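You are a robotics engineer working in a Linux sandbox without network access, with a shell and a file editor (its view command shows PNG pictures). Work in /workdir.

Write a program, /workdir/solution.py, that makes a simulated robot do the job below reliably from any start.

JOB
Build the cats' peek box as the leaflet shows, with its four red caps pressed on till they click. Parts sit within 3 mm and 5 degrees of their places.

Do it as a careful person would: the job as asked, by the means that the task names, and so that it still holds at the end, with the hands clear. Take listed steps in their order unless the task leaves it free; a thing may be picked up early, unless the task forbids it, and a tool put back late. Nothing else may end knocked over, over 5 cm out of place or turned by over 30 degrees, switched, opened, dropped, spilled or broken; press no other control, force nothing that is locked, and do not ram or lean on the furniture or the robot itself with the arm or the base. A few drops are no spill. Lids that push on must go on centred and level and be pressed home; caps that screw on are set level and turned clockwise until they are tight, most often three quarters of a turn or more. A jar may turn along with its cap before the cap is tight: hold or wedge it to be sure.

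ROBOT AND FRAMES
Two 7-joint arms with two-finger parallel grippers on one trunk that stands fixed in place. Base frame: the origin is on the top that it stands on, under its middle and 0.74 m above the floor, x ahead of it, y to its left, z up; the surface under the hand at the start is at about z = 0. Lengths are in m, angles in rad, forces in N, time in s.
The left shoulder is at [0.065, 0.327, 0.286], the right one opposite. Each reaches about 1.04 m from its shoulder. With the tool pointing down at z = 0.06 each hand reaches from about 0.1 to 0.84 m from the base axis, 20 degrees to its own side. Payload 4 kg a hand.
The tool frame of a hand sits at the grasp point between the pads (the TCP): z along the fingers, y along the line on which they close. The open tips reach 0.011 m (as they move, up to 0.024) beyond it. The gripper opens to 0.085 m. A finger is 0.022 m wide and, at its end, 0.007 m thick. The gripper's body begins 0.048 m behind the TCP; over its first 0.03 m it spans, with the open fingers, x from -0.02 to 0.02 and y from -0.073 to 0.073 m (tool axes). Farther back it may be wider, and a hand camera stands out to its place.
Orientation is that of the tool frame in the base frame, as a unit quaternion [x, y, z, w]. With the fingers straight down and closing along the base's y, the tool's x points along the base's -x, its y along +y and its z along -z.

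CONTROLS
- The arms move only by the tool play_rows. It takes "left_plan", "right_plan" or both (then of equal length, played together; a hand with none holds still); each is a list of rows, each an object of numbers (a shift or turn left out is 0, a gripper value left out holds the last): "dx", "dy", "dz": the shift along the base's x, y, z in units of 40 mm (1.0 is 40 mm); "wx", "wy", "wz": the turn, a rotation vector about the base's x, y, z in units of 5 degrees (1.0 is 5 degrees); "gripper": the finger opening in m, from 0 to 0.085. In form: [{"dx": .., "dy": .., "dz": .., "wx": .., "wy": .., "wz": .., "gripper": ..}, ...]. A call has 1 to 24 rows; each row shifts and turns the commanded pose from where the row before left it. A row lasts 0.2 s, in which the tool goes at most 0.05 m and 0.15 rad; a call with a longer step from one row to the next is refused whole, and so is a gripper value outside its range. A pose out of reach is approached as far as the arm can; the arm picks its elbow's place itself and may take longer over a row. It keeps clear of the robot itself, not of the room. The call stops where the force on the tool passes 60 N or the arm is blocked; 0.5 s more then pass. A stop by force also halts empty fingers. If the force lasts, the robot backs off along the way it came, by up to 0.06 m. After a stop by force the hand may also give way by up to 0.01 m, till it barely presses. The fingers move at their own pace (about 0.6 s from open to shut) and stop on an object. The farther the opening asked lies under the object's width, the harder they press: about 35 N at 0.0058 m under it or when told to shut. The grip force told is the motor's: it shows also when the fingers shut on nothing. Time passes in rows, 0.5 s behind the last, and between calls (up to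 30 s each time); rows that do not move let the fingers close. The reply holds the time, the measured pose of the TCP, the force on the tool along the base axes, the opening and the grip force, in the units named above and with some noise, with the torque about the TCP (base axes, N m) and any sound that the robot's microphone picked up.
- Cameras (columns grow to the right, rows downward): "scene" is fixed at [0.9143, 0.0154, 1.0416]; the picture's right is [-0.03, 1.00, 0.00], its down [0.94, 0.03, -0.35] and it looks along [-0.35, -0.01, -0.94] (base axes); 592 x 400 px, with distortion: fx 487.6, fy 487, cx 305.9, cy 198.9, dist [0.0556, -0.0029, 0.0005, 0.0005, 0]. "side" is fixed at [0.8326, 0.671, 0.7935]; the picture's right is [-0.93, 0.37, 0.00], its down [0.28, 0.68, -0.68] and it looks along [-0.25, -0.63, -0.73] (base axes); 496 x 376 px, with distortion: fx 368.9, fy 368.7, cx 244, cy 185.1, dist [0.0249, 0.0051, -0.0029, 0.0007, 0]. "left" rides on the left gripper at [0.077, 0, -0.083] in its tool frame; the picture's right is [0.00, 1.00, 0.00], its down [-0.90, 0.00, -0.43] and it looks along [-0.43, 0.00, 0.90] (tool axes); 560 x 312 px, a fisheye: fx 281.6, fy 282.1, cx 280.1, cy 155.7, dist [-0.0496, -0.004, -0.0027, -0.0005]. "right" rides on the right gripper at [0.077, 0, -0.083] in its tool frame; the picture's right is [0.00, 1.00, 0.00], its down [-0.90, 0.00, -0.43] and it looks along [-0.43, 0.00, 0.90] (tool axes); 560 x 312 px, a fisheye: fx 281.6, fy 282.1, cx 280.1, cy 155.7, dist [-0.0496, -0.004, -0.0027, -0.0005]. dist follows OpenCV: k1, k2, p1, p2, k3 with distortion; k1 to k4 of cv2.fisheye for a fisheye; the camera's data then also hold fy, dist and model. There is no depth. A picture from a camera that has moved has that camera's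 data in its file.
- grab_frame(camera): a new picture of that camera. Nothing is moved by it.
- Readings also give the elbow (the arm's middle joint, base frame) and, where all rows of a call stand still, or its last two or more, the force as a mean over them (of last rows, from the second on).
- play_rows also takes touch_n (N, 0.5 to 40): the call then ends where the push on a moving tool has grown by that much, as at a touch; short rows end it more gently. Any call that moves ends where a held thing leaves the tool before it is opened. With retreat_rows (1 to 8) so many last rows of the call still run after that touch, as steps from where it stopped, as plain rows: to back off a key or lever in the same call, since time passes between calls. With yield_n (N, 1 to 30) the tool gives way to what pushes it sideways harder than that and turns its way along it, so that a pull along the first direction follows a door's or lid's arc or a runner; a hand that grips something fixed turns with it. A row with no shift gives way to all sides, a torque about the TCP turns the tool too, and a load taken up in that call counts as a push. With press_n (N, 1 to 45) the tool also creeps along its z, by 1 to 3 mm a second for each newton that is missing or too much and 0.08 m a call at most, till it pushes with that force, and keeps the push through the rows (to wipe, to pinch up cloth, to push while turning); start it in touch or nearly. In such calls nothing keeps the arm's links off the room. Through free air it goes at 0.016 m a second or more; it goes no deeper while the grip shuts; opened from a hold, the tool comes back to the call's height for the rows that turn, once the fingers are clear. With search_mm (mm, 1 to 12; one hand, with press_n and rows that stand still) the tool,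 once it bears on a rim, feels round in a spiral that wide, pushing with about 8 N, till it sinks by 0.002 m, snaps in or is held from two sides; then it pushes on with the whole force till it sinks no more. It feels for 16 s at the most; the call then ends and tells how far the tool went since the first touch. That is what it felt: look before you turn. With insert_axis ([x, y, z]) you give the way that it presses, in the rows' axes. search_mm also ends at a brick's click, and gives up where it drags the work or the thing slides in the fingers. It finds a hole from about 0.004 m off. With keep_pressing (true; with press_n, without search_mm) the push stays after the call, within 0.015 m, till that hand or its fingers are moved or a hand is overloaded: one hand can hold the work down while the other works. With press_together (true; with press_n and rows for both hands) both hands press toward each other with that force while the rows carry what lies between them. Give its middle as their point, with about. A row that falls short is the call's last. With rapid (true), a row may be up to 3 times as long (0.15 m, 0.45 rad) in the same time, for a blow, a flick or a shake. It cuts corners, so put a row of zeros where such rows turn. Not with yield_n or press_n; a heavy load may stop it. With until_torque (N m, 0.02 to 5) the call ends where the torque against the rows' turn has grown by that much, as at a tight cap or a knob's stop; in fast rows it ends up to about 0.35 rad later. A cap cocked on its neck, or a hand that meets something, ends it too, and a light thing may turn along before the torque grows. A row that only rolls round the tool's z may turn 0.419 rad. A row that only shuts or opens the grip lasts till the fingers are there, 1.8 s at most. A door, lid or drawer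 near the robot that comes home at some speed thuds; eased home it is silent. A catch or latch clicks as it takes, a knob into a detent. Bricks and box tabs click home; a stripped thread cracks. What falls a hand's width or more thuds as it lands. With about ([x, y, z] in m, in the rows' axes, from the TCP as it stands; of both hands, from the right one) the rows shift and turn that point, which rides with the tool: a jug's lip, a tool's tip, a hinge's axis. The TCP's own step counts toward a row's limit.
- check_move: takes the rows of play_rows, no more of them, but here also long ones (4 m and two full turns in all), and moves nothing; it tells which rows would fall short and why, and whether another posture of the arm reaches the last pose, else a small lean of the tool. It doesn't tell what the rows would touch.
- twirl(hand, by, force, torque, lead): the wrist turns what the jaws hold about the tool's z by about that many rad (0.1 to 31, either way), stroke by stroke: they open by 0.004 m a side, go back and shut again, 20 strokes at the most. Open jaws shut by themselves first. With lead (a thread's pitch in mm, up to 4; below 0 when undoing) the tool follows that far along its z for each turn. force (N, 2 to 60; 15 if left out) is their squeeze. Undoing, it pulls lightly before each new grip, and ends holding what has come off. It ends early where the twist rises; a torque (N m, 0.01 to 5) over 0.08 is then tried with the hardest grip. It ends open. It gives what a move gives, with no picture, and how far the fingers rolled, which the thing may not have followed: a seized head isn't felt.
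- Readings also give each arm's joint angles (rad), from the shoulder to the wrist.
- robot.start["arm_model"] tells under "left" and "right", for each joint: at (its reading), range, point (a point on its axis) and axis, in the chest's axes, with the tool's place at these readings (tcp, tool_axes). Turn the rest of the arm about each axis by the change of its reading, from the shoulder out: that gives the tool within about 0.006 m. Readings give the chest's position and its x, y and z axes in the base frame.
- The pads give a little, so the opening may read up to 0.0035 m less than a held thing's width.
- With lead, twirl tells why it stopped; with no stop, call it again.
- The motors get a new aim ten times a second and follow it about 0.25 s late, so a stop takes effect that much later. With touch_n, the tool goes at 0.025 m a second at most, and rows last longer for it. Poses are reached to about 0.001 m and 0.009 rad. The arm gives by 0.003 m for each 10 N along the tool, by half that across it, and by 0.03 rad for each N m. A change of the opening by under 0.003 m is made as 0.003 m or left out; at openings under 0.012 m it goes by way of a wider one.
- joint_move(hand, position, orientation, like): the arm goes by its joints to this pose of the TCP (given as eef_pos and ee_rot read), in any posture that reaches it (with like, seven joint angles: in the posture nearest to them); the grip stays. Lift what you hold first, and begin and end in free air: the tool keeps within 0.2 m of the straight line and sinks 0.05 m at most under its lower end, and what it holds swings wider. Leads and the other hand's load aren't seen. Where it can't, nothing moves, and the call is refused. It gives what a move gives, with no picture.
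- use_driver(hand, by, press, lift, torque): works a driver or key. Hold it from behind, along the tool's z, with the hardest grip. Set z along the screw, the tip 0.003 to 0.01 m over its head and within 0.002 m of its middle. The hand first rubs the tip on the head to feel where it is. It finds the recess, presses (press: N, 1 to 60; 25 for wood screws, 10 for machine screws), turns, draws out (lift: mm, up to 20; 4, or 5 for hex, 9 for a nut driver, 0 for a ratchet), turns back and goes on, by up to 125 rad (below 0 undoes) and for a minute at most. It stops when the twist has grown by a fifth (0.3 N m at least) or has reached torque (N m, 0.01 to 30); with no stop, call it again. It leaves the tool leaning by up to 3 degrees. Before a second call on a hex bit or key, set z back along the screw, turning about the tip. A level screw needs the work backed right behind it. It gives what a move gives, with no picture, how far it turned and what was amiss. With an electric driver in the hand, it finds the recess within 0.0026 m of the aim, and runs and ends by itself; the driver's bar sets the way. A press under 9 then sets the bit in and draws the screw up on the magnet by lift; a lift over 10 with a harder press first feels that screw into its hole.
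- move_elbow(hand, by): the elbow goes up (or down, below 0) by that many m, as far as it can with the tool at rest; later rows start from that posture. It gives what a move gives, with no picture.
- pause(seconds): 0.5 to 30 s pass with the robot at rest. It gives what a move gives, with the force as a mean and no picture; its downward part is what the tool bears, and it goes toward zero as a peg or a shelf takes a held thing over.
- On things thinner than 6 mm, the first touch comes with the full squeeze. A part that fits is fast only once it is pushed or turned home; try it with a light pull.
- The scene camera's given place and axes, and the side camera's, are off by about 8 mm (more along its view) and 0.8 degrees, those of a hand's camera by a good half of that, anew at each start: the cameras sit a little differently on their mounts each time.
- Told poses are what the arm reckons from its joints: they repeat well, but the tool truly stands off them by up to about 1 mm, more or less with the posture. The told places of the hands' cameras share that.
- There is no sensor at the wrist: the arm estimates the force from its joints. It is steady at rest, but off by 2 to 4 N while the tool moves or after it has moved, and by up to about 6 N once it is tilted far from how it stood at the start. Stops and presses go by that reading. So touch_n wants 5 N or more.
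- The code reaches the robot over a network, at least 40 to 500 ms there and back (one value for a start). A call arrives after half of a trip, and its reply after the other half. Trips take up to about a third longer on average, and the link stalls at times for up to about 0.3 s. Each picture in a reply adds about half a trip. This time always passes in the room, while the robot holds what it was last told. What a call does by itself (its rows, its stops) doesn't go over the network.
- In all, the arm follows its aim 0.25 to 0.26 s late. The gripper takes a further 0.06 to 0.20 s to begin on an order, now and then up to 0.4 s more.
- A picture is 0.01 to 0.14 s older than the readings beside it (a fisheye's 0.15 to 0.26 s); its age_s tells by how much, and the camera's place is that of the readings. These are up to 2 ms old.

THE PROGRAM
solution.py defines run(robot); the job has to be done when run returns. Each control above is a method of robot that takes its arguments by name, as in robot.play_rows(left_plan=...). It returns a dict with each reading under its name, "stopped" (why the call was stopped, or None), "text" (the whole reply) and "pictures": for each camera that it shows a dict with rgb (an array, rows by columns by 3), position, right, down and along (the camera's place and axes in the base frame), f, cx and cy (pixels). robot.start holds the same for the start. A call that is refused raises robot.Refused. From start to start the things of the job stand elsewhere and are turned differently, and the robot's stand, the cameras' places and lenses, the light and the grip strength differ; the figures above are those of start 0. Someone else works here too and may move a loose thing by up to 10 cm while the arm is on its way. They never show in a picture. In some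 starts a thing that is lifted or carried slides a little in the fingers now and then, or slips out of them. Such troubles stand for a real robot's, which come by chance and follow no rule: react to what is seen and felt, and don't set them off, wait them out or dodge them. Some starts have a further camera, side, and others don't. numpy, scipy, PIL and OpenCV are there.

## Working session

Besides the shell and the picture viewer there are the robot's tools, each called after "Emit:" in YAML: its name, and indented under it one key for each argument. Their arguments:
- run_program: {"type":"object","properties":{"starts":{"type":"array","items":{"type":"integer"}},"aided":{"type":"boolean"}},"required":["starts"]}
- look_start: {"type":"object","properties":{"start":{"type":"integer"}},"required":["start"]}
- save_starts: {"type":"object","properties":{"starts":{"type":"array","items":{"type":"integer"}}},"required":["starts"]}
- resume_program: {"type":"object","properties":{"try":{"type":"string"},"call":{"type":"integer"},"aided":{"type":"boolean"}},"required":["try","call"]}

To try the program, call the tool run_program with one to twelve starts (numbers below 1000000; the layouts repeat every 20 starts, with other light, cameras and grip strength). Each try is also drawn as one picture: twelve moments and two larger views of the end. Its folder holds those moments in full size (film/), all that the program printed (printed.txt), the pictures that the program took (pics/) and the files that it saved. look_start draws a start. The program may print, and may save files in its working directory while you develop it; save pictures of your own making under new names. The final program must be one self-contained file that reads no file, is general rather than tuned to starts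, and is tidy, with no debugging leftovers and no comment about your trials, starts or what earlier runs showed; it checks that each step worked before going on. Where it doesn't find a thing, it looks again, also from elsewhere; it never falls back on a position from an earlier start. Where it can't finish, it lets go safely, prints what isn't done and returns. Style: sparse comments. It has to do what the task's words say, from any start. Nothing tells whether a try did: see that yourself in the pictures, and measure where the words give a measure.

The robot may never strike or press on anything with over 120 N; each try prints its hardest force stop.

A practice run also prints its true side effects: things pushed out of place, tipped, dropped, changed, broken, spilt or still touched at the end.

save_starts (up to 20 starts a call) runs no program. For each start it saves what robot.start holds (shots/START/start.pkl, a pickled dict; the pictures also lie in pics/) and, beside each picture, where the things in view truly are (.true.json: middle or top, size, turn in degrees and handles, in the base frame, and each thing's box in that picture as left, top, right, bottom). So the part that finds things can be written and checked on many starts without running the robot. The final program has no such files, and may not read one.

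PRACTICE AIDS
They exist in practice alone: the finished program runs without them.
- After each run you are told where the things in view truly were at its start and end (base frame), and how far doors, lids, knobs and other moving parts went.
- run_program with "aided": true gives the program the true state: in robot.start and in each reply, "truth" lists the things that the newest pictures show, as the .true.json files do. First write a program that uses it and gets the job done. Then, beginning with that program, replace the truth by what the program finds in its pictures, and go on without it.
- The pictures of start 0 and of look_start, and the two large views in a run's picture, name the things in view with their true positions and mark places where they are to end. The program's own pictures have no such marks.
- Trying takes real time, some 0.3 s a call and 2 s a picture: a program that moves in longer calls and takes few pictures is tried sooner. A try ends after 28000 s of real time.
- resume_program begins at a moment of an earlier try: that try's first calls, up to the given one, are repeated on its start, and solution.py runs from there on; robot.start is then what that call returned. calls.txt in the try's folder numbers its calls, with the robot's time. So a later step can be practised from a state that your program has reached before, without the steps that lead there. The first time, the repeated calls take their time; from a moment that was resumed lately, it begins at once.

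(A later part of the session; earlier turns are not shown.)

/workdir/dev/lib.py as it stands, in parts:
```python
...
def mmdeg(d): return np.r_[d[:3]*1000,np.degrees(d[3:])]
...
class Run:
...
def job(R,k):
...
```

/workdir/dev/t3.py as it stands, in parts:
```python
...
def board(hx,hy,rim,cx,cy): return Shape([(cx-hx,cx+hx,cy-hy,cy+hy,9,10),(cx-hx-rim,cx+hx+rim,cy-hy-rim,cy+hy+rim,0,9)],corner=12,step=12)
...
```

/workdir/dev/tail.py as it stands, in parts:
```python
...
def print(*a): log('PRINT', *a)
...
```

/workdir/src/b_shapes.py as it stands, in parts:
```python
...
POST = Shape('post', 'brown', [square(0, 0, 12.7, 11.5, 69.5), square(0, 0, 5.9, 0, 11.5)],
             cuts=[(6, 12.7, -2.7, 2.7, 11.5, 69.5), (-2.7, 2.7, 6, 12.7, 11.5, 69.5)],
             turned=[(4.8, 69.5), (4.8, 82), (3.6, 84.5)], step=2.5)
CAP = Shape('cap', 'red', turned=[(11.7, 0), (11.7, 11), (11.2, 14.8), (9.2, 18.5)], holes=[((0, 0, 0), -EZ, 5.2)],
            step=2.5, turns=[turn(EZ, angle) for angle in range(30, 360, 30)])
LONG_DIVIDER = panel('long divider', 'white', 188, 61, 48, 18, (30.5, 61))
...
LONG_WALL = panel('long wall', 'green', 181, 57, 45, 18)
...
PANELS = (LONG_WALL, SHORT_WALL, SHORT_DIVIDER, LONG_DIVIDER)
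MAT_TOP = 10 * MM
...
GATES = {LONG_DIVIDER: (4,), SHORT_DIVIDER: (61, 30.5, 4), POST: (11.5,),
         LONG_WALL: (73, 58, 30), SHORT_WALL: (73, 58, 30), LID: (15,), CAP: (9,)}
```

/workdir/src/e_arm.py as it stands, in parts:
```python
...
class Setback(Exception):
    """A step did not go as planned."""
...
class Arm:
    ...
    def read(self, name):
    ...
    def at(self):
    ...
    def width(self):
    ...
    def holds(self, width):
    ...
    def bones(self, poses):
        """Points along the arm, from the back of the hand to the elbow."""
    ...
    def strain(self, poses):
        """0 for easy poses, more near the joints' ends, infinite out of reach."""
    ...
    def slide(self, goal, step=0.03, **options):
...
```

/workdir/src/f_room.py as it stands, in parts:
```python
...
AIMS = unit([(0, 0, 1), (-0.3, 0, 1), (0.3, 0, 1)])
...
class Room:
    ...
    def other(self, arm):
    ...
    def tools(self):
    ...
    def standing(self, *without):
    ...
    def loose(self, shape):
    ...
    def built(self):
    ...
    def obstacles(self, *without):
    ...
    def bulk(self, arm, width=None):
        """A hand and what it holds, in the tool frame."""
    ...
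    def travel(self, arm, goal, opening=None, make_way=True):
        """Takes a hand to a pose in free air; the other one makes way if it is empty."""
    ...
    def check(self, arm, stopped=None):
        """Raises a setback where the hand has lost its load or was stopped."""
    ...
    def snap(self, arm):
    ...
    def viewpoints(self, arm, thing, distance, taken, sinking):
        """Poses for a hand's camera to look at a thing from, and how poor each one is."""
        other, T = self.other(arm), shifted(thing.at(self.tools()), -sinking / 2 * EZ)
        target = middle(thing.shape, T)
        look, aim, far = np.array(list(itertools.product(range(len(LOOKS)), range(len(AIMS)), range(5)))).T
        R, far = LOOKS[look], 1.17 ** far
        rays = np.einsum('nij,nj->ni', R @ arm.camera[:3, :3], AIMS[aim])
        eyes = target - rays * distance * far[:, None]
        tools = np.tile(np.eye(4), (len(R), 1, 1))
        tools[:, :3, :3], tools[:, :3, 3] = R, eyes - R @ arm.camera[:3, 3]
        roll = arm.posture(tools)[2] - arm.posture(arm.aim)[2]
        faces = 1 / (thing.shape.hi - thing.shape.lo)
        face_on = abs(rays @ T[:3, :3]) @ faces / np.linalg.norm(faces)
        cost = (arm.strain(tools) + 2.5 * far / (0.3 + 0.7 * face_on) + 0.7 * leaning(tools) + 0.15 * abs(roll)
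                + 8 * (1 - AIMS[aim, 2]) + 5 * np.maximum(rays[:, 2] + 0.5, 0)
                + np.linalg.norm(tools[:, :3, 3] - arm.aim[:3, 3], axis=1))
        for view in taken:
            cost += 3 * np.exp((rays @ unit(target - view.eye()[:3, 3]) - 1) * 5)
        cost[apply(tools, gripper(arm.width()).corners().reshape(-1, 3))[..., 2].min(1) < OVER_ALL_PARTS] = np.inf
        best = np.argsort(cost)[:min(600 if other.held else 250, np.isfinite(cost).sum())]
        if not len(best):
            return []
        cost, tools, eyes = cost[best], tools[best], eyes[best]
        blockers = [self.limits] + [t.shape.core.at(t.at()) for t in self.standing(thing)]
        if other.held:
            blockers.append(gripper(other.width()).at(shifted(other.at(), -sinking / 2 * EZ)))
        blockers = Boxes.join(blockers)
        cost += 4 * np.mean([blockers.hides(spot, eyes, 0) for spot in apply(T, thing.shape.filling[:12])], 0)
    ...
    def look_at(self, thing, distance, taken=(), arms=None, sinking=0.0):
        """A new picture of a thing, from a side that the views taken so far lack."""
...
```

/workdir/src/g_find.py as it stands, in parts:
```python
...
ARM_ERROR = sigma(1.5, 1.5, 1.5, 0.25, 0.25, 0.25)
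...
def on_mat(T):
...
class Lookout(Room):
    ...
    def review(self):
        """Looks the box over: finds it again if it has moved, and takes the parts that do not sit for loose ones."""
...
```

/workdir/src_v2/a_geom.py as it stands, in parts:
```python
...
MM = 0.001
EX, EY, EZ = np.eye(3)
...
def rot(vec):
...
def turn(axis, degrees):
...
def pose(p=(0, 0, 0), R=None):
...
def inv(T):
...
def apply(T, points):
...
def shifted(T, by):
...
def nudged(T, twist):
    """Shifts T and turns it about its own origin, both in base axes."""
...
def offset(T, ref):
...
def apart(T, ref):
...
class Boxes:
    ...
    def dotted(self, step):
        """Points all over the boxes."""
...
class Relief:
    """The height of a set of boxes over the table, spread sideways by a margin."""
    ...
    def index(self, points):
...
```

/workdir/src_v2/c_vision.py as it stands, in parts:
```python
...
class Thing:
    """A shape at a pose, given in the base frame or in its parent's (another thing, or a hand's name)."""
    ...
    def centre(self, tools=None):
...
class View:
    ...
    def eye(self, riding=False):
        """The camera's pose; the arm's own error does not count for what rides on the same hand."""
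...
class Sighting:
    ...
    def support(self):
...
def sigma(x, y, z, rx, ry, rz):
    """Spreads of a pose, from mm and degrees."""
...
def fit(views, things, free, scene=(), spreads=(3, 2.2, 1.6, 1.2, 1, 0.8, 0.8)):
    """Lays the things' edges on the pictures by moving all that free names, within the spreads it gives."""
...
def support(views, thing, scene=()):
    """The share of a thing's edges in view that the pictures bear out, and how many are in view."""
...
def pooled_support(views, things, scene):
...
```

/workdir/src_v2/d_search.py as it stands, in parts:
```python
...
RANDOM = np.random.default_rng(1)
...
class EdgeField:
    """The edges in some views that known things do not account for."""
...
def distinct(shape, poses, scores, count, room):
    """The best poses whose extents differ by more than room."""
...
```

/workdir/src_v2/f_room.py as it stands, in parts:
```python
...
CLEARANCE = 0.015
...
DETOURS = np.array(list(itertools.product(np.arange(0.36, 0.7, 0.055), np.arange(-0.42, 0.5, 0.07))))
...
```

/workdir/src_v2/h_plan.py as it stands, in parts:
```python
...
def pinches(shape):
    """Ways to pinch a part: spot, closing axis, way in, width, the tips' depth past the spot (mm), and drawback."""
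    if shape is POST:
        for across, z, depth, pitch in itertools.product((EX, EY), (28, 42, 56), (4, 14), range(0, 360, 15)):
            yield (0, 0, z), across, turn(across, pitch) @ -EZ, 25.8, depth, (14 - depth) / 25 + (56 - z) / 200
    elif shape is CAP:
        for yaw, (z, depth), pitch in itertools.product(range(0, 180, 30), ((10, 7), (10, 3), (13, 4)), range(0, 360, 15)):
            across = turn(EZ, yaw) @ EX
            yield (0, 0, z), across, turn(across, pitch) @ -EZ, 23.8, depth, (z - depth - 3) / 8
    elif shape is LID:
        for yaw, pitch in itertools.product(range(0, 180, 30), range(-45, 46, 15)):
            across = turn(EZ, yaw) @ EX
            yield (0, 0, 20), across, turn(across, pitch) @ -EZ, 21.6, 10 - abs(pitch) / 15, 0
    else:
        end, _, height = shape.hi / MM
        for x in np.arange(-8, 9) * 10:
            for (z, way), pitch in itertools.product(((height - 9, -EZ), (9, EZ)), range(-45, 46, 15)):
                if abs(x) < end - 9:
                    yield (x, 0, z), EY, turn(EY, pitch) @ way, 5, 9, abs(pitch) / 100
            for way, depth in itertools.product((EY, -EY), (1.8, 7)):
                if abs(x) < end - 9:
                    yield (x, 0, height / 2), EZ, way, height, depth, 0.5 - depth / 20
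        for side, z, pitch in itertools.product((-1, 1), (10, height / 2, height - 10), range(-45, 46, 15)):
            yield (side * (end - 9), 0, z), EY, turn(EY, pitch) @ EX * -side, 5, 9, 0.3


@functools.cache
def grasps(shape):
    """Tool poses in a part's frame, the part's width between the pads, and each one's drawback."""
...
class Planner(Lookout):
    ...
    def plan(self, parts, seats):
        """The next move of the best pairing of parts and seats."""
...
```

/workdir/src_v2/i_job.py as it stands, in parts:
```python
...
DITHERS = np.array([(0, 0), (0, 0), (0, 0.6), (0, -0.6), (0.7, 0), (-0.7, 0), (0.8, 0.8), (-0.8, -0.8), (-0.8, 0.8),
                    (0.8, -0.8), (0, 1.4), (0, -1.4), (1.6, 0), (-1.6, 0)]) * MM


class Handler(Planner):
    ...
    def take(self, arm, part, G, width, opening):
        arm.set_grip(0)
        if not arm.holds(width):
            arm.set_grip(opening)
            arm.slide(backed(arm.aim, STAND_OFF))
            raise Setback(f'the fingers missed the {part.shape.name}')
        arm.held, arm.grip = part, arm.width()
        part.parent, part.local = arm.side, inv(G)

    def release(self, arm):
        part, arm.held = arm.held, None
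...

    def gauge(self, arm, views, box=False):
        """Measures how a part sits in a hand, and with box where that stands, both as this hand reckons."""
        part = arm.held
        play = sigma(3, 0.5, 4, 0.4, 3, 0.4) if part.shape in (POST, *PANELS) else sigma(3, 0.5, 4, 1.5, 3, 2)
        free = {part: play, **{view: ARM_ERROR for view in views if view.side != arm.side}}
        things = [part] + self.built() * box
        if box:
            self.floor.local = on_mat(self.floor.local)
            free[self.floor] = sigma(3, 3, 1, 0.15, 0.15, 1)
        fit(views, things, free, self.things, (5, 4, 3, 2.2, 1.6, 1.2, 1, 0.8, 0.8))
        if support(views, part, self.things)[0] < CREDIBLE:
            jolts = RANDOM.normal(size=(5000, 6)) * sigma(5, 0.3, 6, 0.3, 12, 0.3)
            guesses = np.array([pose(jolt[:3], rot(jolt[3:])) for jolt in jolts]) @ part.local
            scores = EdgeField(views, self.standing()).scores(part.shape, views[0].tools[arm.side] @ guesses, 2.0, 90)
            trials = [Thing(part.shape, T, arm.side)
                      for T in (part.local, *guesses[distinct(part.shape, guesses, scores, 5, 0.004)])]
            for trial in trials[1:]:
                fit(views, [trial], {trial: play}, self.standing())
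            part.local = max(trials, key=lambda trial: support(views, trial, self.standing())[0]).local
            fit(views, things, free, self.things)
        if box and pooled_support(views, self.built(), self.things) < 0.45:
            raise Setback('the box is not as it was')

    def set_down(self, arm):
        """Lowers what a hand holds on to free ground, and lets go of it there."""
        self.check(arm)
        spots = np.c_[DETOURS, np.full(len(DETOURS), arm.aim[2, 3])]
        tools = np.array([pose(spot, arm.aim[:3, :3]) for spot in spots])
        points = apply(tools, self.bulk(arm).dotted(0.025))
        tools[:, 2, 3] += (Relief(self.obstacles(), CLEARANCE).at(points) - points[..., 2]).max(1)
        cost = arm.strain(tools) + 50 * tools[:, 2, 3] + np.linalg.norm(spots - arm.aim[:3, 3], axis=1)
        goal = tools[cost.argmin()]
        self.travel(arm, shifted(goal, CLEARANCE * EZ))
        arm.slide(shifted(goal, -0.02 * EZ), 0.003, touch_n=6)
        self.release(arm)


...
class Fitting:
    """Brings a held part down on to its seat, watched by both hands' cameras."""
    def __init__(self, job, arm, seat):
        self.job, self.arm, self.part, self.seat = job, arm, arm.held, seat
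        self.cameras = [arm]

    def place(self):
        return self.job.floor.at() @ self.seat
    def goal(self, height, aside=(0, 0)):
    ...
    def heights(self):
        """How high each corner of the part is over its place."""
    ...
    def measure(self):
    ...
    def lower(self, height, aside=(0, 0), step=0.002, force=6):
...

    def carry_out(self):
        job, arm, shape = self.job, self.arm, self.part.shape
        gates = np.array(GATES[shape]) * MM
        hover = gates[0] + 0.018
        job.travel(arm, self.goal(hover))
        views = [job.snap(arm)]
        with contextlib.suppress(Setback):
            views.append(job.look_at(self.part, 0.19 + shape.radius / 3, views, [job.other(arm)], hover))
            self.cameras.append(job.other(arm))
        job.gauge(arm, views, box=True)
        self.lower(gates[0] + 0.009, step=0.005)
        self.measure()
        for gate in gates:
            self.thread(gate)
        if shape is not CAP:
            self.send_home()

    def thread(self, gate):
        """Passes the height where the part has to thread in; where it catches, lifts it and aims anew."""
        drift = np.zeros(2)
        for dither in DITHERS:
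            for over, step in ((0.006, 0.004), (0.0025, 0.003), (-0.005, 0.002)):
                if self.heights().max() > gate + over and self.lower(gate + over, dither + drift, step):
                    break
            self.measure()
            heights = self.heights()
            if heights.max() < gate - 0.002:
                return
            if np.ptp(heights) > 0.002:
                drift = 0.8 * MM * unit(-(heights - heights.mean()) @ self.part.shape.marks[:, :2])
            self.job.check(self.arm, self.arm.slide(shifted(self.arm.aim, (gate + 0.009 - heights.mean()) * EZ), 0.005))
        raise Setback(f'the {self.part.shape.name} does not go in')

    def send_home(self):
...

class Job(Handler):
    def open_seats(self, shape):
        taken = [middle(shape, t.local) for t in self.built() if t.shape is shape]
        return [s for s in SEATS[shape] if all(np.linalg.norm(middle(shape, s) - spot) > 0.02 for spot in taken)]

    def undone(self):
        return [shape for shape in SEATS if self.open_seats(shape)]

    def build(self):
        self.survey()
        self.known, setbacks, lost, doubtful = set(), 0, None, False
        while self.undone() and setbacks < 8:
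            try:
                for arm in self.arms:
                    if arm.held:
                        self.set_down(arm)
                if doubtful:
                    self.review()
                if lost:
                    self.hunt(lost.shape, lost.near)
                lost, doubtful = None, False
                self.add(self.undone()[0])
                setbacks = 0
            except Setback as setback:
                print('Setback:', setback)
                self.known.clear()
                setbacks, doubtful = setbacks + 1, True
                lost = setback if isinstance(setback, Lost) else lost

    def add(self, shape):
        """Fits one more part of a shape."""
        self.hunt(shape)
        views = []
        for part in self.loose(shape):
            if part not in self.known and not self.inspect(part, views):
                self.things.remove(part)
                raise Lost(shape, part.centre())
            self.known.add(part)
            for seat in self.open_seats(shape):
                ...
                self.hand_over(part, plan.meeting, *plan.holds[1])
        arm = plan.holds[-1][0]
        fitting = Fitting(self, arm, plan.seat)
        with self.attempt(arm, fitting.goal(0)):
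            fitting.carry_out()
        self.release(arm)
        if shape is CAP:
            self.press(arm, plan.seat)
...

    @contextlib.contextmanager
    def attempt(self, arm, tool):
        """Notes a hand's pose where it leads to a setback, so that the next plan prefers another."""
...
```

```bash
cd /workdir && python3 - <<'E'
def sub(f,a,b):
    s=open(f).read(); assert s.count(a)==1,(f,a); open(f,'w').write(s.replace(a,b))
sub('src/f_room.py',"range(len(AIMS)), range(5))","range(len(AIMS)), range(6))")
sub('src/f_room.py',"best = np.argsort(cost)[:min(600 if other.held else 250, np.isfinite(cost).sum())]","best = np.argsort(cost)[:np.isfinite(cost).sum()][:None if other.held else 250]")
s=open('src/i_job.py').read()
a=s.index('    def gauge('); b=s.index('    def set_down(')
s=s[:a]+'''    def gauge(self, arm, views, box=False):
        """Measures how a part sits in a hand, and with box where that stands, both as this hand reckons."""
        part, scene = arm.held, self.standing()
        firm = sigma(0.7, 0.3, 0.6, 0.3, 0.3, 0.3) * np.repeat([1, 1 if part.shape in (POST, *PANELS) else 3], 3)
        slack = firm + sigma(2, 0, 3, 0, 3, 0)
        free, things = {view: ARM_ERROR for view in views if view.side != arm.side}, self.built() * box
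        if box:
            self.floor.local = on_mat(self.floor.local)
            free[self.floor] = sigma(3, 3, 1, 0.15, 0.15, 1)
        stayed = Thing(part.shape, part.local, arm.side)
        fit(views, things or [stayed], free, self.things, (5, 4, 3, 2.2, 1.6, 1.2))
        fit(views, [stayed], {stayed: firm}, scene, (1.6, 1.2, 1, 0.8))
        jolts = RANDOM.normal(size=(4000, 6)) * sigma(5, 0.3, 6, 0.3, 12, 0.3) * RANDOM.uniform(0.1, 1, (4000, 1))
        guesses = np.array([pose(jolt[:3], rot(jolt[3:])) for jolt in jolts]) @ part.local
        scores = EdgeField(views, scene).scores(part.shape, views[0].tools[arm.side] @ guesses, 1.0, 120)
        moved = [Thing(part.shape, T, arm.side) for T in guesses[distinct(part.shape, guesses, scores, 5, 0.002)]]
        for trial in moved:
            fit(views, [trial], {trial: slack}, scene, (2, 1.6, 1.2, 1, 0.8))
        best = max([stayed, *moved], key=lambda trial: support(views, trial, scene)[0] + 0.04 * (trial is stayed))
        if best is not stayed:
            part.local = best.local
        fit(views, [part, *things], {part: firm if best is stayed else slack, **free}, self.things, (1.4, 1.1, 0.9, 0.8))
        if box and pooled_support(views, things, self.things) < 0.45:
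            raise Setback('the box is not as it was')

'''+s[b:]
s=s.replace('''        arm.held, arm.grip = part, arm.width()
        part.parent, part.local = arm.side, inv(G)
''','''        arm.held, arm.grip = part, arm.width()
        off_aim = offset(inv(arm.at()) @ part.at(self.tools()), inv(G))
        part.parent, part.local = arm.side, nudged(inv(G), off_aim * (1, 0, 1, 0, 1, 0))
''')
open('src/i_job.py','w').write(s)
E
cat > dev/g1.py <<'E'
# g1.py RUN k0 k1 : replays gauges
exec(open('/workdir/dev/lib.py').read())
R=Run(sys.argv[1]); prev=None
for k in range(int(sys.argv[2]),int(sys.argv[3])+1):
    if R.D[k]['tag']!='gauge': prev=None; continue
    J,views=job(R,k); arm=next(a for a in J.arms if a.held); part=arm.held; old=part.local
    if prev is None:
        P=grasps(part.shape)[0]; nom=min(inv(P),key=lambda T:apart(T,old)[0]+apart(T,old)[1]*0.002); prev=nom
    part.local=prev
    for v in views: v.local=np.eye(4)
    s_old=support(views,Thing(part.shape,old,arm.side),J.standing())[0]
    t=time.time(); J.gauge(arm,views,True); prev=part.local
    tr=[x for x in R.D[k]['truth'] or [] if x['name'].endswith(part.shape.name)]; c=part.centre(views[0].tools)
    tr=min(tr,key=lambda x:np.linalg.norm(x['centre']-c)) if tr else None
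    print(k,part.shape.name,'old',mmdeg(offset(old,nom)).round(1),'new',mmdeg(offset(part.local,nom)).round(1),'sup',np.array([support([v],part,J.things)[0] for v in views]+[support(views,Thing(part.shape,old,arm.side),J.standing())[0],support(views,part,J.things)[0]]),'tilt %.1f'%np.degrees(np.arccos(part.at(views[0].tools)[2,2])),tr and ((tr['centre']-c).round(4)*1000,tr['tilt']),'%.1f'%(time.time()-t))
E
python3 dev/g1.py 014_start200 14 20; python3 -c "
exec(open('dev/lib.py').read())
for n in ('012','013'):
  R=Run(n); print(n,[(k,d['tag']) for k,d in R.D.items() if d['tag']=='gauge'].__repr__().replace(\", 'gauge'\",''))"
```

```text
14 long divider old [-2.6  0.3  1.4 -0.1 -0.2  0.1] new [-1.4  0.1  0.8  0.2 -0.1  0. ] sup [0.56 0.62 0.62 0.62] tilt 0.3 (array([0.9, 1. , 0. ]), 0) 0.8
15 long divider old [-2.6  0.2  1.2  0.1 -0.1  0. ] new [-2.  -0.   1.2  0.2  0.1  0.1] sup [0.51 0.59 0.58 0.58] tilt 0.3 (array([1.6, 0.6, 0.5]), 0) 0.7
16 long divider old [-1.9  0.1  0.7  0.4  1.  -0. ] new [-2.3  0.   1.4  0.3  0.2  0. ] sup [0.56 0.69 0.63 0.66] tilt 0.4 (array([ 1.1,  0.1, -0.3]), 0) 0.7
17 long divider old [-1.1 -0.   0.2  0.5  1.9  0. ] new [-2.2  0.   1.5  0.3  0.3  0.1] sup [0.59 0.68 0.66 0.67] tilt 0.2 (array([ 1. , -0.4,  0.1]), 1) 0.7
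18 long divider old [-0.6  0.1  0.2  0.5  2.4 -0. ] new [-2.   0.1  1.2  0.2  0.6 -0. ] sup [0.52 0.67 0.62 0.63] tilt 0.8 (array([ 0.9, -0.5, -0.5]), 1) 0.7
19 long divider old [-0.5 -0.   0.3  0.5  3.   0. ] new [-1.7  0.1  1.5  0.2  0.9  0.1] sup [0.57 0.67 0.65 0.65] tilt 1.8 (array([ 0.9, -0.6,  0.2]), 2) 0.7
20 long divider old [-0.7 -0.1  0.6  0.6  3.2 -0. ] new [-1.7  0.   1.7  0.2  1.2  0. ] sup [0.59 0.68 0.65 0.66] tilt 1.6 (array([ 0.9, -1. ,  0.4]), 1) 0.7
012 [(13), (14), (15), (19), (20), (21), (22), (23), (33), (34), (35), (36), (46), (47), (48), (81), (82), (83), (86), (87), (88), (97), (98), (99), (100), (101)]
013 []
```

```bash
cd /workdir && sed -i 's/firm = sigma(0.7, 0.3, 0.6, 0.3, 0.3, 0.3)/firm = sigma(1, 0.3, 0.7, 0.3, 0.3, 0.3)/' src/i_job.py && python3 dev/g1.py 012 13 101 2>&1 | cut -c1-200
```

```text
13 long divider old [-1.5  0.1 -0.2  0.  -0.4  0.1] new [-1.   0.  -0.   0.  -0.1  0.1] sup [0.49 0.72 0.65 0.65] tilt 0.4 (array([ 0.4, -0.6, -0. ]), 0) 0.8
14 long divider old [-2.9  0.5 -0.1 -0.1 -0.8 -0.2] new [-1.7  0.2  0.3 -0.1 -0.3  0.1] sup [0.55 0.73 0.69 0.68] tilt 0.5 (array([0.7, 0.1, 0.3]), 0) 0.7
15 long divider old [-2.8  0.2 -0.6  0.2 -0.7 -0.2] new [-2.   0.1 -0.1  0.1 -0.4  0. ] sup [0.54 0.7  0.67 0.66] tilt 0.6 (array([ 0.7, -0.3, -0.4]), 0) 0.7
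19 short divider old [ 0.   0.2  0.   0.1 -0.5  0.1] new [ 0.1  0.1  0.   0.1 -0.2  0.2] sup [0.56 0.72 0.7  0.7 ] tilt 0.4 (array([ 1.3,  0.7, -0.6]), 0) 0.8
20 short divider old [-0.1  0.1  0.5  0.1 -0.4  0.1] new [ 0.   0.1  0.5  0.1 -0.3  0.1] sup [0.55 0.75 0.71 0.71] tilt 0.4 (array([0.7, 0.9, 0.1]), 0) 0.8
21 short divider old [0.8 0.  0.  0.1 0.  0.2] new [ 0.6  0.   0.1  0.1 -0.1  0.2] sup [0.57 0.74 0.71 0.71] tilt 0.4 (array([ 0.6,  0.8, -0.2]), 0) 0.8
22 short divider old [ 0.6 -0.3  0.6  0.3  0.   0.4] new [ 0.4 -0.1  0.4  0.2 -0.1  0.3] sup [0.63 0.67 0.68 0.67] tilt 0.5 (array([ 1.3, -0.1, -0.3]), 0) 0.8
23 short divider old [ 0.6 -0.4  0.6  0.4  0.   0.4] new [ 0.5 -0.2  0.5  0.3 -0.1  0.3] sup [0.67 0.7  0.72 0.71] tilt 0.2 (array([0.1, 0.1, 0.6]), 0) 0.7
33 post old [-1.1  0.2 -0.5  0.  -0.2 -0.1] new [-0.9  0.1  0.5 -0.1 -0.2 -0.1] sup [0.66 0.71 0.53 0.7 ] tilt 0.1 (array([ 0.8,  0.1, -0. ]), 0) 0.8
34 post old [-1.1  0.3 -0.4 -0.  -0.2 -0. ] new [-1.1  0.2  0.8 -0.1 -0.2 -0.1] sup [0.58 0.66 0.5  0.64] tilt 0.1 (array([1.4, 0.5, 0.9]), 0) 0.8
35 post old [-1.3  0.5 -0.1 -0.1 -0.1 -0.1] new [-1.4  0.2  1.1 -0.1 -0.2 -0.2] sup [0.58 0.66 0.5  0.63] tilt 0.1 (array([ 1.2, -0.1,  0.5]), 0) 0.8
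36 post old [-1.4  0.6  0.1 -0.3 -0.1 -0.1] new [-1.5  0.3  1.2  0.  -0.2 -0.2] sup [0.56 0.63 0.48 0.61] tilt 0.2 (array([ 1. , -0.3,  0.7]), 0) 0.8
46 post old [-1.1 -0.1 -0.5 -0.4  0.   0.1] new [-0.9 -0.1  0.4 -0.3 -0.1 -0. ] sup [0.68 0.68 0.58 0.7 ] tilt 0.1 (array([ 0.9, -0.2,  0.2]), 0) 0.8
47 post old [-1.  -0.1 -0.7 -0.4 -0.1  0.1] new [-0.9 -0.1  0.3 -0.3 -0.2 -0.1] sup [0.71 0.62 0.57 0.7 ] tilt 0.3 (array([0.2, 0.1, 0.4]), 0) 0.8
48 post old [-1.2 -0.2 -0.5 -0.3 -0.1  0.1] new [-1.1 -0.1  0.4 -0.3 -0.3 -0.1] sup [0.65 0.65 0.53 0.67] tilt 0.2 (array([0.8, 0.1, 0.1]), 0) 0.8
81 post old [-0.6 -0.5  0.1  0.4  0.1 -0.1] new [-0.3 -0.3  0.5  0.3 -0.  -0.1] sup [0.68 0.71 0.62 0.71] tilt 0.7 (array([ 1. , -0. , -0.1]), 1) 0.9
82 post old [-0.5 -0.6 -0.2  0.5  0.1 -0.2] new [-0.2 -0.5  0.4  0.4 -0.1 -0.2] sup [0.67 0.7  0.61 0.7 ] tilt 0.3 (array([1.3, 0.6, 0.1]), 0) 0.9
83 post old [-0.8 -0.7  0.1  0.6 -0.  -0.3] new [-0.3 -0.7  0.5  0.5 -0.  -0.3] sup [0.7  0.67 0.58 0.71] tilt 0.1 (array([ 0.6, -0.2,  0.2]), 0) 0.9
86 post old [-0.4 -0.4 -0.8  0.1 -0.4 -0.5] new [ 0.3 -0.4  0.4  0.1 -0.2 -0.4] sup [0.8  0.75 0.6  0.81] tilt 0.6 (array([ 0. ,  0.6, -0.3]), 1) 0.8
87 post old [-0.  -0.5 -0.9  0.  -0.1 -0.5] new [ 0.2 -0.4  0.4  0.  -0.3 -0.5] sup [0.72 0.7  0.55 0.73] tilt 0.2 (array([ 0.1, -0.3,  0.5]), 0) 0.8
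88 post old [-0.1 -0.5 -0.9  0.1 -0.1 -0.6] new [ 0.2 -0.5  0.4  0.1 -0.3 -0.6] sup [0.79 0.7  0.58 0.78] tilt 0.2 (array([ 0.2, -0. ,  0.1]), 0) 0.8
97 long wall old [-0.9  0.5 -0.3  0.3  0.2 -0.2] new [-0.5  0.4 -0.1  0.2  0.1 -0. ] sup [0.62 0.76 0.74 0.74] tilt 179.9 (array([-0. ,  0.2, -0.1]), 0) 1.1
98 long wall old [-0.9  0.5 -0.7  0.3  0.2 -0.2] new [-0.9  0.5 -0.5  0.3  0.1 -0.1] sup [0.64 0.76 0.74 0.74] tilt 179.8 (array([ 0.1,  0.2, -0.5]), 0) 1.1
99 long wall old [-0.8  0.5 -0.7  0.2  0.1 -0.2] new [-0.8  0.5 -0.7  0.2  0.1 -0.1] sup [0.63 0.74 0.72 0.72] tilt 179.2 (array([-0. ,  0.6, -0.3]), 1) 1.0
100 long wall old [-2.4  0.6 -1.  -0.1  7.9 -0.2] new [-3.5  0.4  6.4 -0.  15.3 -0.1] sup [0.71 0.73 0.48 0.74] tilt 164.8 (array([ 0.8,  0.2, -0.5]), 15) 1.0
101 long wall old [-3.9  0.5 -4.1  0.1  7.5 -0.3] new [-3.8  0.4  7.8  0.4 18.7 -0.1] sup [0.72 0.73 0.4  0.74] tilt 161.1 (array([ 0.5,  0.7, -0.2]), 19) 1.0
```

```bash
cd /workdir && python3 - <<'E'
def sub(f,a,b):
    s=open(f).read(); assert s.count(a)==1,(f,a); open(f,'w').write(s.replace(a,b))
sub('src/h_plan.py','''                    yield (x, 0, height / 2), EZ, way, height, depth, 0.5 - depth / 20
''','''                    yield (x, 0, height / 2), EZ, way, height, depth, 0.5 - depth / 20
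            for way, roll, depth in itertools.product((EY, -EY), (-28, -20, -10, 10, 20, 28), (0, 1.8)):
                if abs(x) < end - 20 and x % 20 == 0:
                    R, (sine, cosine) = turn(EX, roll), turn(EZ, abs(roll))[1, :2]
                    yield ((x, 0, height / 2), R @ EZ, R @ way, height * cosine + 5 * sine, depth + height / 2 * sine,
                           1 + abs(roll) / 20 - depth / 10)
''')
s=open('src/i_job.py').read()
a=s.index('        spots = np.c_[DETOURS'); b=s.index('        goal = tools[cost.argmin()]\n        self.travel(arm, shifted(goal, CLEARANCE')
s=s[:a]+'''        part = arm.held
        spots = apply(self.board.local, np.c_[FREE_SPOTS, np.zeros(len(FREE_SPOTS))])
        tools = np.array([pose(spot, turn(EZ, yaw) @ arm.aim[:3, :3]) for spot in spots for yaw in (-90, 0, 90)])
        points = apply(tools, self.bulk(arm).dotted(0.025))
        tools[:, 2, 3] += (Relief(self.obstacles(), CLEARANCE).at(points) - points[..., 2]).max(1)
        beside = Relief(self.obstacles(), 0.055).at(apply(tools @ part.local, part.shape.filling))
        cost = (arm.strain(tools) + 50 * tools[:, 2, 3] + 3 * (beside > MAT_TOP + 2 * MM).mean(1)
                + np.linalg.norm(tools[:, :3, 3] - arm.aim[:3, 3], axis=1))
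'''+s[b:]
s=s.replace('''(1.6, 0), (-1.6, 0)]) * MM
''','''(1.6, 0), (-1.6, 0)]) * MM
FREE_SPOTS = np.array(list(itertools.product(np.arange(-0.28, 0.1, 0.025), np.arange(-0.47, 0.34, 0.025))))
''')
s=s.replace('''        arm = plan.holds[-1][0]
        fitting = Fitting(self, arm, plan.seat)
        with self.attempt(arm, fitting.goal(0)):
            fitting.carry_out()
        self.release(arm)
''','''        arm = plan.holds[-1][0]
        with self.attempt(arm, self.floor.at() @ plan.seat @ inv(part.local)):
            self.fit_in(arm, plan.seat)
        self.release(arm)
''')
s=s.replace('''    @contextlib.contextmanager
    def attempt(''','''    def fit_in(self, arm, seat):
        """Seats a held part; after a setback the box is looked over, and if it is whole the part is tried again."""
        for tries_left in (2, 1, 0):
            fitting, count = Fitting(self, arm, seat), len(self.built())
            try:
                return fitting.carry_out()
            except Setback as setback:
                if not (arm.held and tries_left):
                    raise
                print('Setback:', setback)
            fitting.withdraw()
            self.review()
            if len(self.built()) < count:
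                raise Setback('the box has come apart')

    @contextlib.contextmanager
    def attempt(''')
s=s.replace('''        self.cameras = [arm]

''','''        self.cameras, self.gates = [arm], np.array(GATES[self.part.shape]) * MM
        self.hover = self.gates[0] + 0.018

''')
a=s.index('    def carry_out(self):'); b=s.index('    def thread(')
s=s[:a]+'''    def lift(self, height):
        self.job.check(self.arm, self.arm.slide(shifted(self.arm.aim, (height - self.heights().min()) * EZ), 0.008))

    def withdraw(self):
        if self.heights().min() < self.hover:
            self.lift(self.hover)

    def carry_out(self):
        job, arm, shape = self.job, self.arm, self.part.shape
        job.travel(arm, self.goal(self.hover))
        views = [job.snap(arm)]
        with contextlib.suppress(Setback):
            views.append(job.look_at(self.part, 0.17 + shape.radius / 3, views, [job.other(arm)], self.hover))
            self.cameras.append(job.other(arm))
        job.check(arm)
        job.gauge(arm, views, box=True)
        self.lower(self.gates[0] + 0.009, step=0.005)
        self.measure()
        for gate in self.gates:
            self.thread(gate)
        if shape is not CAP:
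            self.send_home()

'''+s[b:]
s=s.replace("self.job.check(self.arm, self.arm.slide(shifted(self.arm.aim, (gate + 0.009 - heights.mean()) * EZ), 0.005))","self.lift(gate + 0.009 - np.ptp(heights) / 2)")
s=s.replace('''class Job(Handler):
''','''class Job(Handler):
    def __init__(self, robot):
        super().__init__(robot)
        self.known = set()

''').replace("self.known, setbacks, lost, doubtful = set(), 0, None, False","setbacks, lost, doubtful = 0, None, False")
open('src/i_job.py','w').write(s)
E
./mk.sh && python3 - <<'E'
exec(open('/workdir/dev/lib.py').read())
R=Run('014_start200'); J,_=job(R,13)
for sh in (LONG_DIVIDER,LONG_WALL):
    t=time.time(); print(len(grasps(sh)[0])); p=J.plan(J.loose(sh),J.open_seats(sh)); print(p.cost,time.time()-t)
print([(k,d['tag']) for k,d in R.D.items() if k>28][:12])
k=max(k for k,d in R.D.items() if d['tag']=='inspect'); J,_=job(R,k); part=J.loose(LONG_DIVIDER)[0]; print(part.local)
t=time.time(); p=J.plan([part],J.open_seats(LONG_DIVIDER)); print(p.cost,time.time()-t,[(a.side,grasps(part.shape)[0][g]) for a,g in p.holds],p.meeting)
E
```

```text
896
3.840615275412232e-06 0.5744292736053467
896
3.820212341322022e-06 0.9447596073150635
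[(29, 'gauge'), (30, 'set_down'), (31, 'review'), (32, 'add'), (33, 'cand'), (34, 'inspect'), (35, 'review'), (36, 'hunt'), (37, 'cand'), (38, 'inspect'), (39, 'add'), (40, 'inspect')]
[[-0.01 -0.41 -0.91  0.7 ]
 [ 1.    0.02 -0.02  0.24]
 [ 0.02 -0.91  0.41  0.01]
 [ 0.    0.    0.    1.  ]]
5.5518963198685505 1.1809921264648438 [('left', array([[ 1.  , -0.  ,  0.  ,  0.02],
       [-0.  , -0.34,  0.94, -0.01],
       [ 0.  , -0.94, -0.34,  0.03],
       [ 0.  ,  0.  ,  0.  ,  1.  ]])), ('right', array([[-1.  ,  0.  ,  0.  , -0.03],
       [ 0.  ,  1.  ,  0.  ,  0.  ],
       [ 0.  ,  0.  , -1.  ,  0.07],
       [ 0.  ,  0.  ,  0.  ,  1.  ]]))] [[-0.99 -0.09 -0.1   0.51]
 [ 0.13 -0.78 -0.62  0.34]
 [-0.02 -0.62  0.78  0.1 ]
 [ 0.    0.    0.    1.  ]]
```

Emit:
run_program:
  starts: [220,221,222,225,229,236]
  aided: true

```text
start 220: the program ran to its end; ended at 1154 s after 731 calls; force stops 0; side effects: none; picture: runs/015_start220/film.png
truly, at the start (base frame, m): corner post middle [0.635, -0.305, 0.053], turned -180.0 degrees; corner post middle [0.635, -0.239, 0.053], turned 90.0 degrees; corner post middle [0.612, -0.367, 0.042], turned -70.0 degrees; corner post middle [0.635, -0.107, 0.053], turned -180.0 degrees; long wall middle [0.455, 0.355, 0.038], turned 90.0 degrees; short wall middle [0.555, 0.355, 0.039], turned 90.0 degrees; long wall middle [0.405, 0.355, 0.038], turned 90.0 degrees; short wall middle [0.505, 0.355, 0.039], turned 90.0 degrees; long divider middle [0.655, 0.355, 0.04], turned 90.0 degrees; short divider middle [0.605, 0.355, 0.041], turned 90.0 degrees; peek box lid middle [0.465, -0.205, 0.033], turned 90.0 degrees; post cap middle [0.648, -0.01, 0.02], turned 90.0 degrees; post cap middle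 [0.648, 0.05, 0.02], turned 90.0 degrees; post cap middle [0.648, 0.11, 0.02], turned 90.0 degrees; post cap middle [0.648, 0.17, 0.02], turned 90.0 degrees; peek box floor middle [0.5, 0.08, 0.018], turned 90.0 degrees
truly, at the end (base frame, m): corner post middle [0.573, 0.177, 0.057], turned 179.0 degrees; corner post middle [0.435, -0.014, 0.057], turned -2.0 degrees; corner post middle [0.569, -0.017, 0.057], turned 89.0 degrees; corner post middle [0.439, 0.181, 0.057], turned -91.0 degrees; long wall middle [0.571, 0.081, 0.054], turned -91.0 degrees; short wall middle [0.507, 0.179, 0.055], turned -1.0 degrees; long wall middle [0.437, 0.083, 0.054], turned 89.0 degrees; short wall middle [0.502, -0.015, 0.055], turned -1.0 degrees; long divider middle [0.504, 0.082, 0.052], turned 89.0 degrees; short divider middle [0.505, 0.082, 0.053], turned -1.0 degrees; peek box lid middle [0.504, 0.082, 0.099], turned 89.0 degrees; post cap middle [0.569, -0.017, 0.1], turned 90.0 degrees; post cap middle [0.439, 0.181, 0.1], turned 3.0 degrees; post cap middle [0.435, -0.014, 0.1], turned 109.0 degrees; post cap middle [0.573, 0.177, 0.1], turned 5.0 degrees; tea towel middle [0.75, -0.701, 0.142], its own corners [[0.917, -0.815, 0.14], [0.915, -0.811, 0.142], [0.909, -0.812, 0.143], [0.904, -0.812, 0.146]], 27% lying open

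start 221: the program ran to its end; ended at 1587 s after 836 calls; force stops 0; side effects: none; picture: runs/015_start221/film.png
truly, at the start (base frame, m): corner post middle [0.628, -0.369, 0.042], turned 157.0 degrees; corner post middle [0.595, -0.404, 0.013], turned -159.0 degrees; corner post middle [0.524, -0.404, 0.013], turned 165.0 degrees; corner post middle [0.635, -0.107, 0.053], turned -180.0 degrees; long wall middle [0.455, 0.355, 0.038], turned 90.0 degrees; short wall middle [0.555, 0.355, 0.039], turned 90.0 degrees; long wall middle [0.405, 0.355, 0.038], turned 90.0 degrees; short wall middle [0.505, 0.355, 0.039], turned 90.0 degrees; long divider middle [0.655, 0.355, 0.04], turned 90.0 degrees; short divider middle [0.605, 0.355, 0.041], turned 90.0 degrees; peek box lid middle [0.465, -0.205, 0.033], turned 90.0 degrees; post cap middle [0.648, -0.01, 0.02], turned 90.0 degrees; post cap middle [0.686, -0.125, 0.02], turned 55.0 degrees; post cap middle [0.648, 0.11, 0.02], turned 90.0 degrees; post cap middle [0.691, 0.082, 0.02], turned 68.0 degrees; peek box floor middle [0.5, 0.08, 0.018], turned 90.0 degrees
truly, at the end (base frame, m): corner post middle [0.568, -0.017, 0.057], turned 90.0 degrees; corner post middle [0.434, -0.016, 0.057], turned -4.0 degrees; corner post middle [0.569, 0.178, 0.057], turned -180.0 degrees; corner post middle [0.434, 0.178, 0.057], turned -90.0 degrees; long wall middle [0.569, 0.08, 0.054], turned -90.0 degrees; short wall middle [0.556, 0.355, 0.039], turned 90.0 degrees; long wall middle [0.301, 0.359, 0.003], turned 92.0 degrees; short wall middle [0.506, 0.355, 0.039], turned 90.0 degrees; long divider middle [0.501, 0.08, 0.052], turned -90.0 degrees; short divider middle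 [0.502, 0.08, 0.053], turned 180.0 degrees; peek box lid middle [0.466, -0.204, 0.033], turned 90.0 degrees; post cap middle [0.649, -0.01, 0.02], turned 90.0 degrees; post cap middle [0.687, -0.125, 0.02], turned 55.0 degrees; post cap middle [0.649, 0.11, 0.02], turned 90.0 degrees; post cap middle [0.692, 0.082, 0.02], turned 68.0 degrees; tea towel middle [0.75, -0.701, 0.142], its own corners [[0.917, -0.815, 0.14], [0.915, -0.811, 0.142], [0.909, -0.812, 0.143], [0.904, -0.812, 0.146]], 27% lying open

start 222: the program ran to its end; ended at 823 s after 378 calls; force stops 0; side effects: none; picture: runs/015_start222/film.png
truly, at the start (base frame, m): corner post middle [0.635, -0.305, 0.053], turned -180.0 degrees; corner post middle [0.635, -0.239, 0.053], turned 90.0 degrees; corner post middle [0.635, -0.173, 0.053], turned 0.0 degrees; corner post middle [0.635, -0.107, 0.053], turned -180.0 degrees; long wall middle [0.455, 0.355, 0.038], turned 90.0 degrees; short wall middle [0.555, 0.355, 0.039], turned 90.0 degrees; long wall middle [0.405, 0.355, 0.038], turned 90.0 degrees; short wall middle [0.505, 0.355, 0.039], turned 90.0 degrees; long divider middle [0.655, 0.355, 0.04], turned 90.0 degrees; short divider middle [0.605, 0.355, 0.041], turned 90.0 degrees; peek box lid middle [0.465, -0.205, 0.033], turned 90.0 degrees; post cap middle [0.711, -0.124, 0.015], turned -93.0 degrees; post cap middle [0.648, 0.05, 0.02], turned 90.0 degrees; post cap middle [0.648, 0.11, 0.02], turned 90.0 degrees; post cap middle [0.712, 0.343, 0.014], turned 132.0 degrees; peek box floor middle [0.5, 0.08, 0.018], turned 90.0 degrees
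truly, at the end (base frame, m): corner post middle [0.635, -0.305, 0.053], turned -180.0 degrees; corner post middle [0.635, -0.239, 0.053], turned 90.0 degrees; corner post middle [0.635, -0.173, 0.053], turned 0.0 degrees; corner post middle [0.635, -0.107, 0.053], turned -180.0 degrees; long wall middle [0.455, 0.355, 0.038], turned 90.0 degrees; short wall middle [0.555, 0.355, 0.039], turned 90.0 degrees; long wall middle [0.405, 0.355, 0.038], turned 90.0 degrees; short wall middle [0.505, 0.355, 0.039], turned 90.0 degrees; long divider middle [0.507, 0.08, 0.052], turned 90.0 degrees; short divider middle [0.605, 0.355, 0.041], turned 90.0 degrees; peek box lid middle [0.465, -0.205, 0.033], turned 90.0 degrees; post cap middle [0.711, -0.124, 0.015], turned -93.0 degrees; post cap middle [0.648, 0.05, 0.02], turned 90.0 degrees; post cap middle [0.648, 0.11, 0.02], turned 90.0 degrees; post cap middle [0.712, 0.343, 0.014], turned 132.0 degrees; tea towel middle [0.75, -0.701, 0.142], its own corners [[0.917, -0.815, 0.14], [0.915, -0.811, 0.142], [0.909, -0.812, 0.143], [0.904, -0.812, 0.146]], 27% lying open

start 225: the program ran to its end; ended at 1215 s after 709 calls; force stops 0; side effects: none; picture: runs/015_start225/film.png
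truly, at the start (base frame, m): corner post middle [0.572, -0.519, 0.013], turned 164.0 degrees; corner post middle [0.635, -0.339, 0.053], turned 90.0 degrees; corner post middle [0.635, -0.273, 0.053], turned 0.0 degrees; corner post middle [0.593, -0.221, 0.052], turned -97.0 degrees; long wall middle [0.455, 0.255, 0.038], turned 90.0 degrees; short wall middle [0.555, 0.255, 0.039], turned 90.0 degrees; long wall middle [0.405, 0.255, 0.038], turned 90.0 degrees; short wall middle [0.505, 0.255, 0.039], turned 90.0 degrees; long divider middle [0.655, 0.255, 0.04], turned 90.0 degrees; short divider middle [0.605, 0.255, 0.041], turned 90.0 degrees; peek box lid middle [0.465, -0.305, 0.033], turned 90.0 degrees; post cap middle [0.648, -0.11, 0.02], turned 90.0 degrees; post cap middle [0.502, 0.147, 0.02], turned -112.0 degrees; post cap middle [0.648, 0.01, 0.02], turned 90.0 degrees; post cap middle [0.648, 0.07, 0.02], turned 90.0 degrees; peek box leaflet middle [0.186, 0.037, 0.133], turned 84.0 degrees
truly, at the end (base frame, m): corner post middle [0.568, 0.077, 0.057], turned 180.0 degrees; corner post middle [0.434, 0.077, 0.057], turned -90.0 degrees; corner post middle [0.434, -0.118, 0.057], turned 0.0 degrees; corner post middle [0.568, -0.117, 0.057], turned 90.0 degrees; long wall middle [0.434, -0.02, 0.054], turned -90.0 degrees; short wall middle [0.502, -0.117, 0.055], turned -180.0 degrees; long wall middle [0.568, -0.02, 0.054], turned -90.0 degrees; short wall middle [0.501, 0.077, 0.055], turned -180.0 degrees; long divider middle [0.501, -0.02, 0.052], turned 90.0 degrees; short divider middle [0.501, -0.02, 0.053], turned -180.0 degrees; peek box lid middle [0.501, -0.02, 0.099], turned -90.0 degrees; post cap middle [0.568, -0.117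, 0.1], turned -154.0 degrees; post cap middle [0.434, -0.118, 0.1], turned 65.0 degrees; post cap middle [0.568, 0.077, 0.1], turned 71.0 degrees; post cap middle [0.434, 0.077, 0.1], turned 164.0 degrees

start 229: the program ran to its end; ended at 2219 s after 1151 calls; force stops 0; side effects: none; picture: runs/015_start229/film.png
truly, at the start (base frame, m): corner post middle [0.635, -0.405, 0.053], turned 180.0 degrees; corner post middle [0.616, -0.467, 0.042], turned 11.0 degrees; corner post middle [0.561, -0.473, 0.042], turned -44.0 degrees; corner post middle [0.635, -0.207, 0.053], turned 180.0 degrees; long wall middle [0.455, 0.255, 0.038], turned 90.0 degrees; short wall middle [0.555, 0.255, 0.039], turned 90.0 degrees; long wall middle [0.405, 0.255, 0.038], turned 90.0 degrees; short wall middle [0.505, 0.255, 0.039], turned 90.0 degrees; long divider middle [0.655, 0.255, 0.04], turned 90.0 degrees; short divider middle [0.605, 0.255, 0.041], turned 90.0 degrees; peek box lid middle [0.465, -0.305, 0.033], turned 90.0 degrees; post cap middle [0.648, -0.11, 0.02], turned 90.0 degrees; post cap middle [0.626, -0.031, 0.02], turned 6.0 degrees; post cap middle [0.733, 0.213, 0.01], turned -157.0 degrees; post cap middle [0.712, 0.185, 0.014], turned 142.0 degrees; peek box floor middle [0.5, -0.02, 0.018], turned 90.0 degrees
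truly, at the end (base frame, m): corner post middle [0.568, 0.078, 0.057], turned 180.0 degrees; corner post middle [0.435, -0.117, 0.057], turned 0.0 degrees; corner post middle [0.569, -0.116, 0.057], turned 90.0 degrees; corner post middle [0.434, 0.077, 0.057], turned -90.0 degrees; long wall middle [0.568, -0.019, 0.054], turned -90.0 degrees; short wall middle [0.502, -0.117, 0.055], turned 0.0 degrees; long wall middle [0.434, -0.02, 0.054], turned -90.0 degrees; short wall middle [0.501, 0.078, 0.055], turned -180.0 degrees; long divider middle [0.501, -0.019, 0.052], turned 90.0 degrees; short divider middle [0.501, -0.02, 0.053], turned -180.0 degrees; peek box lid middle [0.501, -0.02, 0.099], turned 90.0 degrees; post cap middle [0.435, -0.117, 0.1], turned 169.0 degrees; post cap middle [0.569, -0.116, 0.1], turned 87.0 degrees; post cap middle [0.434, 0.077, 0.1], turned 141.0 degrees; post cap middle [0.568, 0.078, 0.1], turned 53.0 degrees

start 236: the program ran to its end; ended at 759 s after 340 calls; force stops 0; side effects: none; picture: runs/015_start236/film.png
truly, at the start (base frame, m): corner post middle [0.553, -0.274, 0.042], turned -101.0 degrees; corner post middle [0.599, -0.315, 0.013], turned 152.0 degrees; corner post middle [0.635, -0.073, 0.053], turned 0.0 degrees; corner post middle [0.595, -0.024, 0.052], turned -168.0 degrees; long wall middle [0.455, 0.455, 0.038], turned 90.0 degrees; short wall middle [0.555, 0.455, 0.039], turned 90.0 degrees; long wall middle [0.405, 0.455, 0.038], turned 90.0 degrees; short wall middle [0.505, 0.455, 0.039], turned 90.0 degrees; long divider middle [0.655, 0.455, 0.04], turned 90.0 degrees; short divider middle [0.605, 0.455, 0.041], turned 90.0 degrees; peek box lid middle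 [0.465, -0.105, 0.033], turned 90.0 degrees; post cap middle [0.511, 0.347, 0.02], turned -29.0 degrees; post cap middle [0.648, 0.15, 0.02], turned 90.0 degrees; post cap middle [0.648, 0.21, 0.02], turned 90.0 degrees; post cap middle [0.648, 0.27, 0.02], turned 90.0 degrees; peek box floor middle [0.5, 0.18, 0.018], turned 90.0 degrees
truly, at the end (base frame, m): corner post middle [0.553, -0.274, 0.042], turned -101.0 degrees; corner post middle [0.599, -0.315, 0.013], turned 152.0 degrees; corner post middle [0.635, -0.073, 0.053], turned 0.0 degrees; corner post middle [0.595, -0.024, 0.052], turned -168.0 degrees; long wall middle [0.455, 0.455, 0.038], turned 90.0 degrees; short wall middle [0.555, 0.455, 0.039], turned 90.0 degrees; long wall middle [0.405, 0.455, 0.038], turned 90.0 degrees; short wall middle [0.505, 0.455, 0.039], turned 90.0 degrees; long divider middle [0.493, 0.18, 0.052], turned 90.0 degrees; short divider middle [0.605, 0.455, 0.041], turned 90.0 degrees; peek box lid middle [0.465, -0.105, 0.033], turned 90.0 degrees; post cap middle [0.511, 0.347, 0.02], turned -29.0 degrees; post cap middle [0.648, 0.15, 0.02], turned 90.0 degrees; post cap middle [0.648, 0.21, 0.02], turned 90.0 degrees; post cap middle [0.648, 0.27, 0.02], turned 90.0 degrees; tea towel middle [0.75, -0.602, 0.142], its own corners [[0.917, -0.715, 0.14], [0.915, -0.711, 0.142], [0.908, -0.712, 0.143], [0.904, -0.712, 0.146]], 27% lying open
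```

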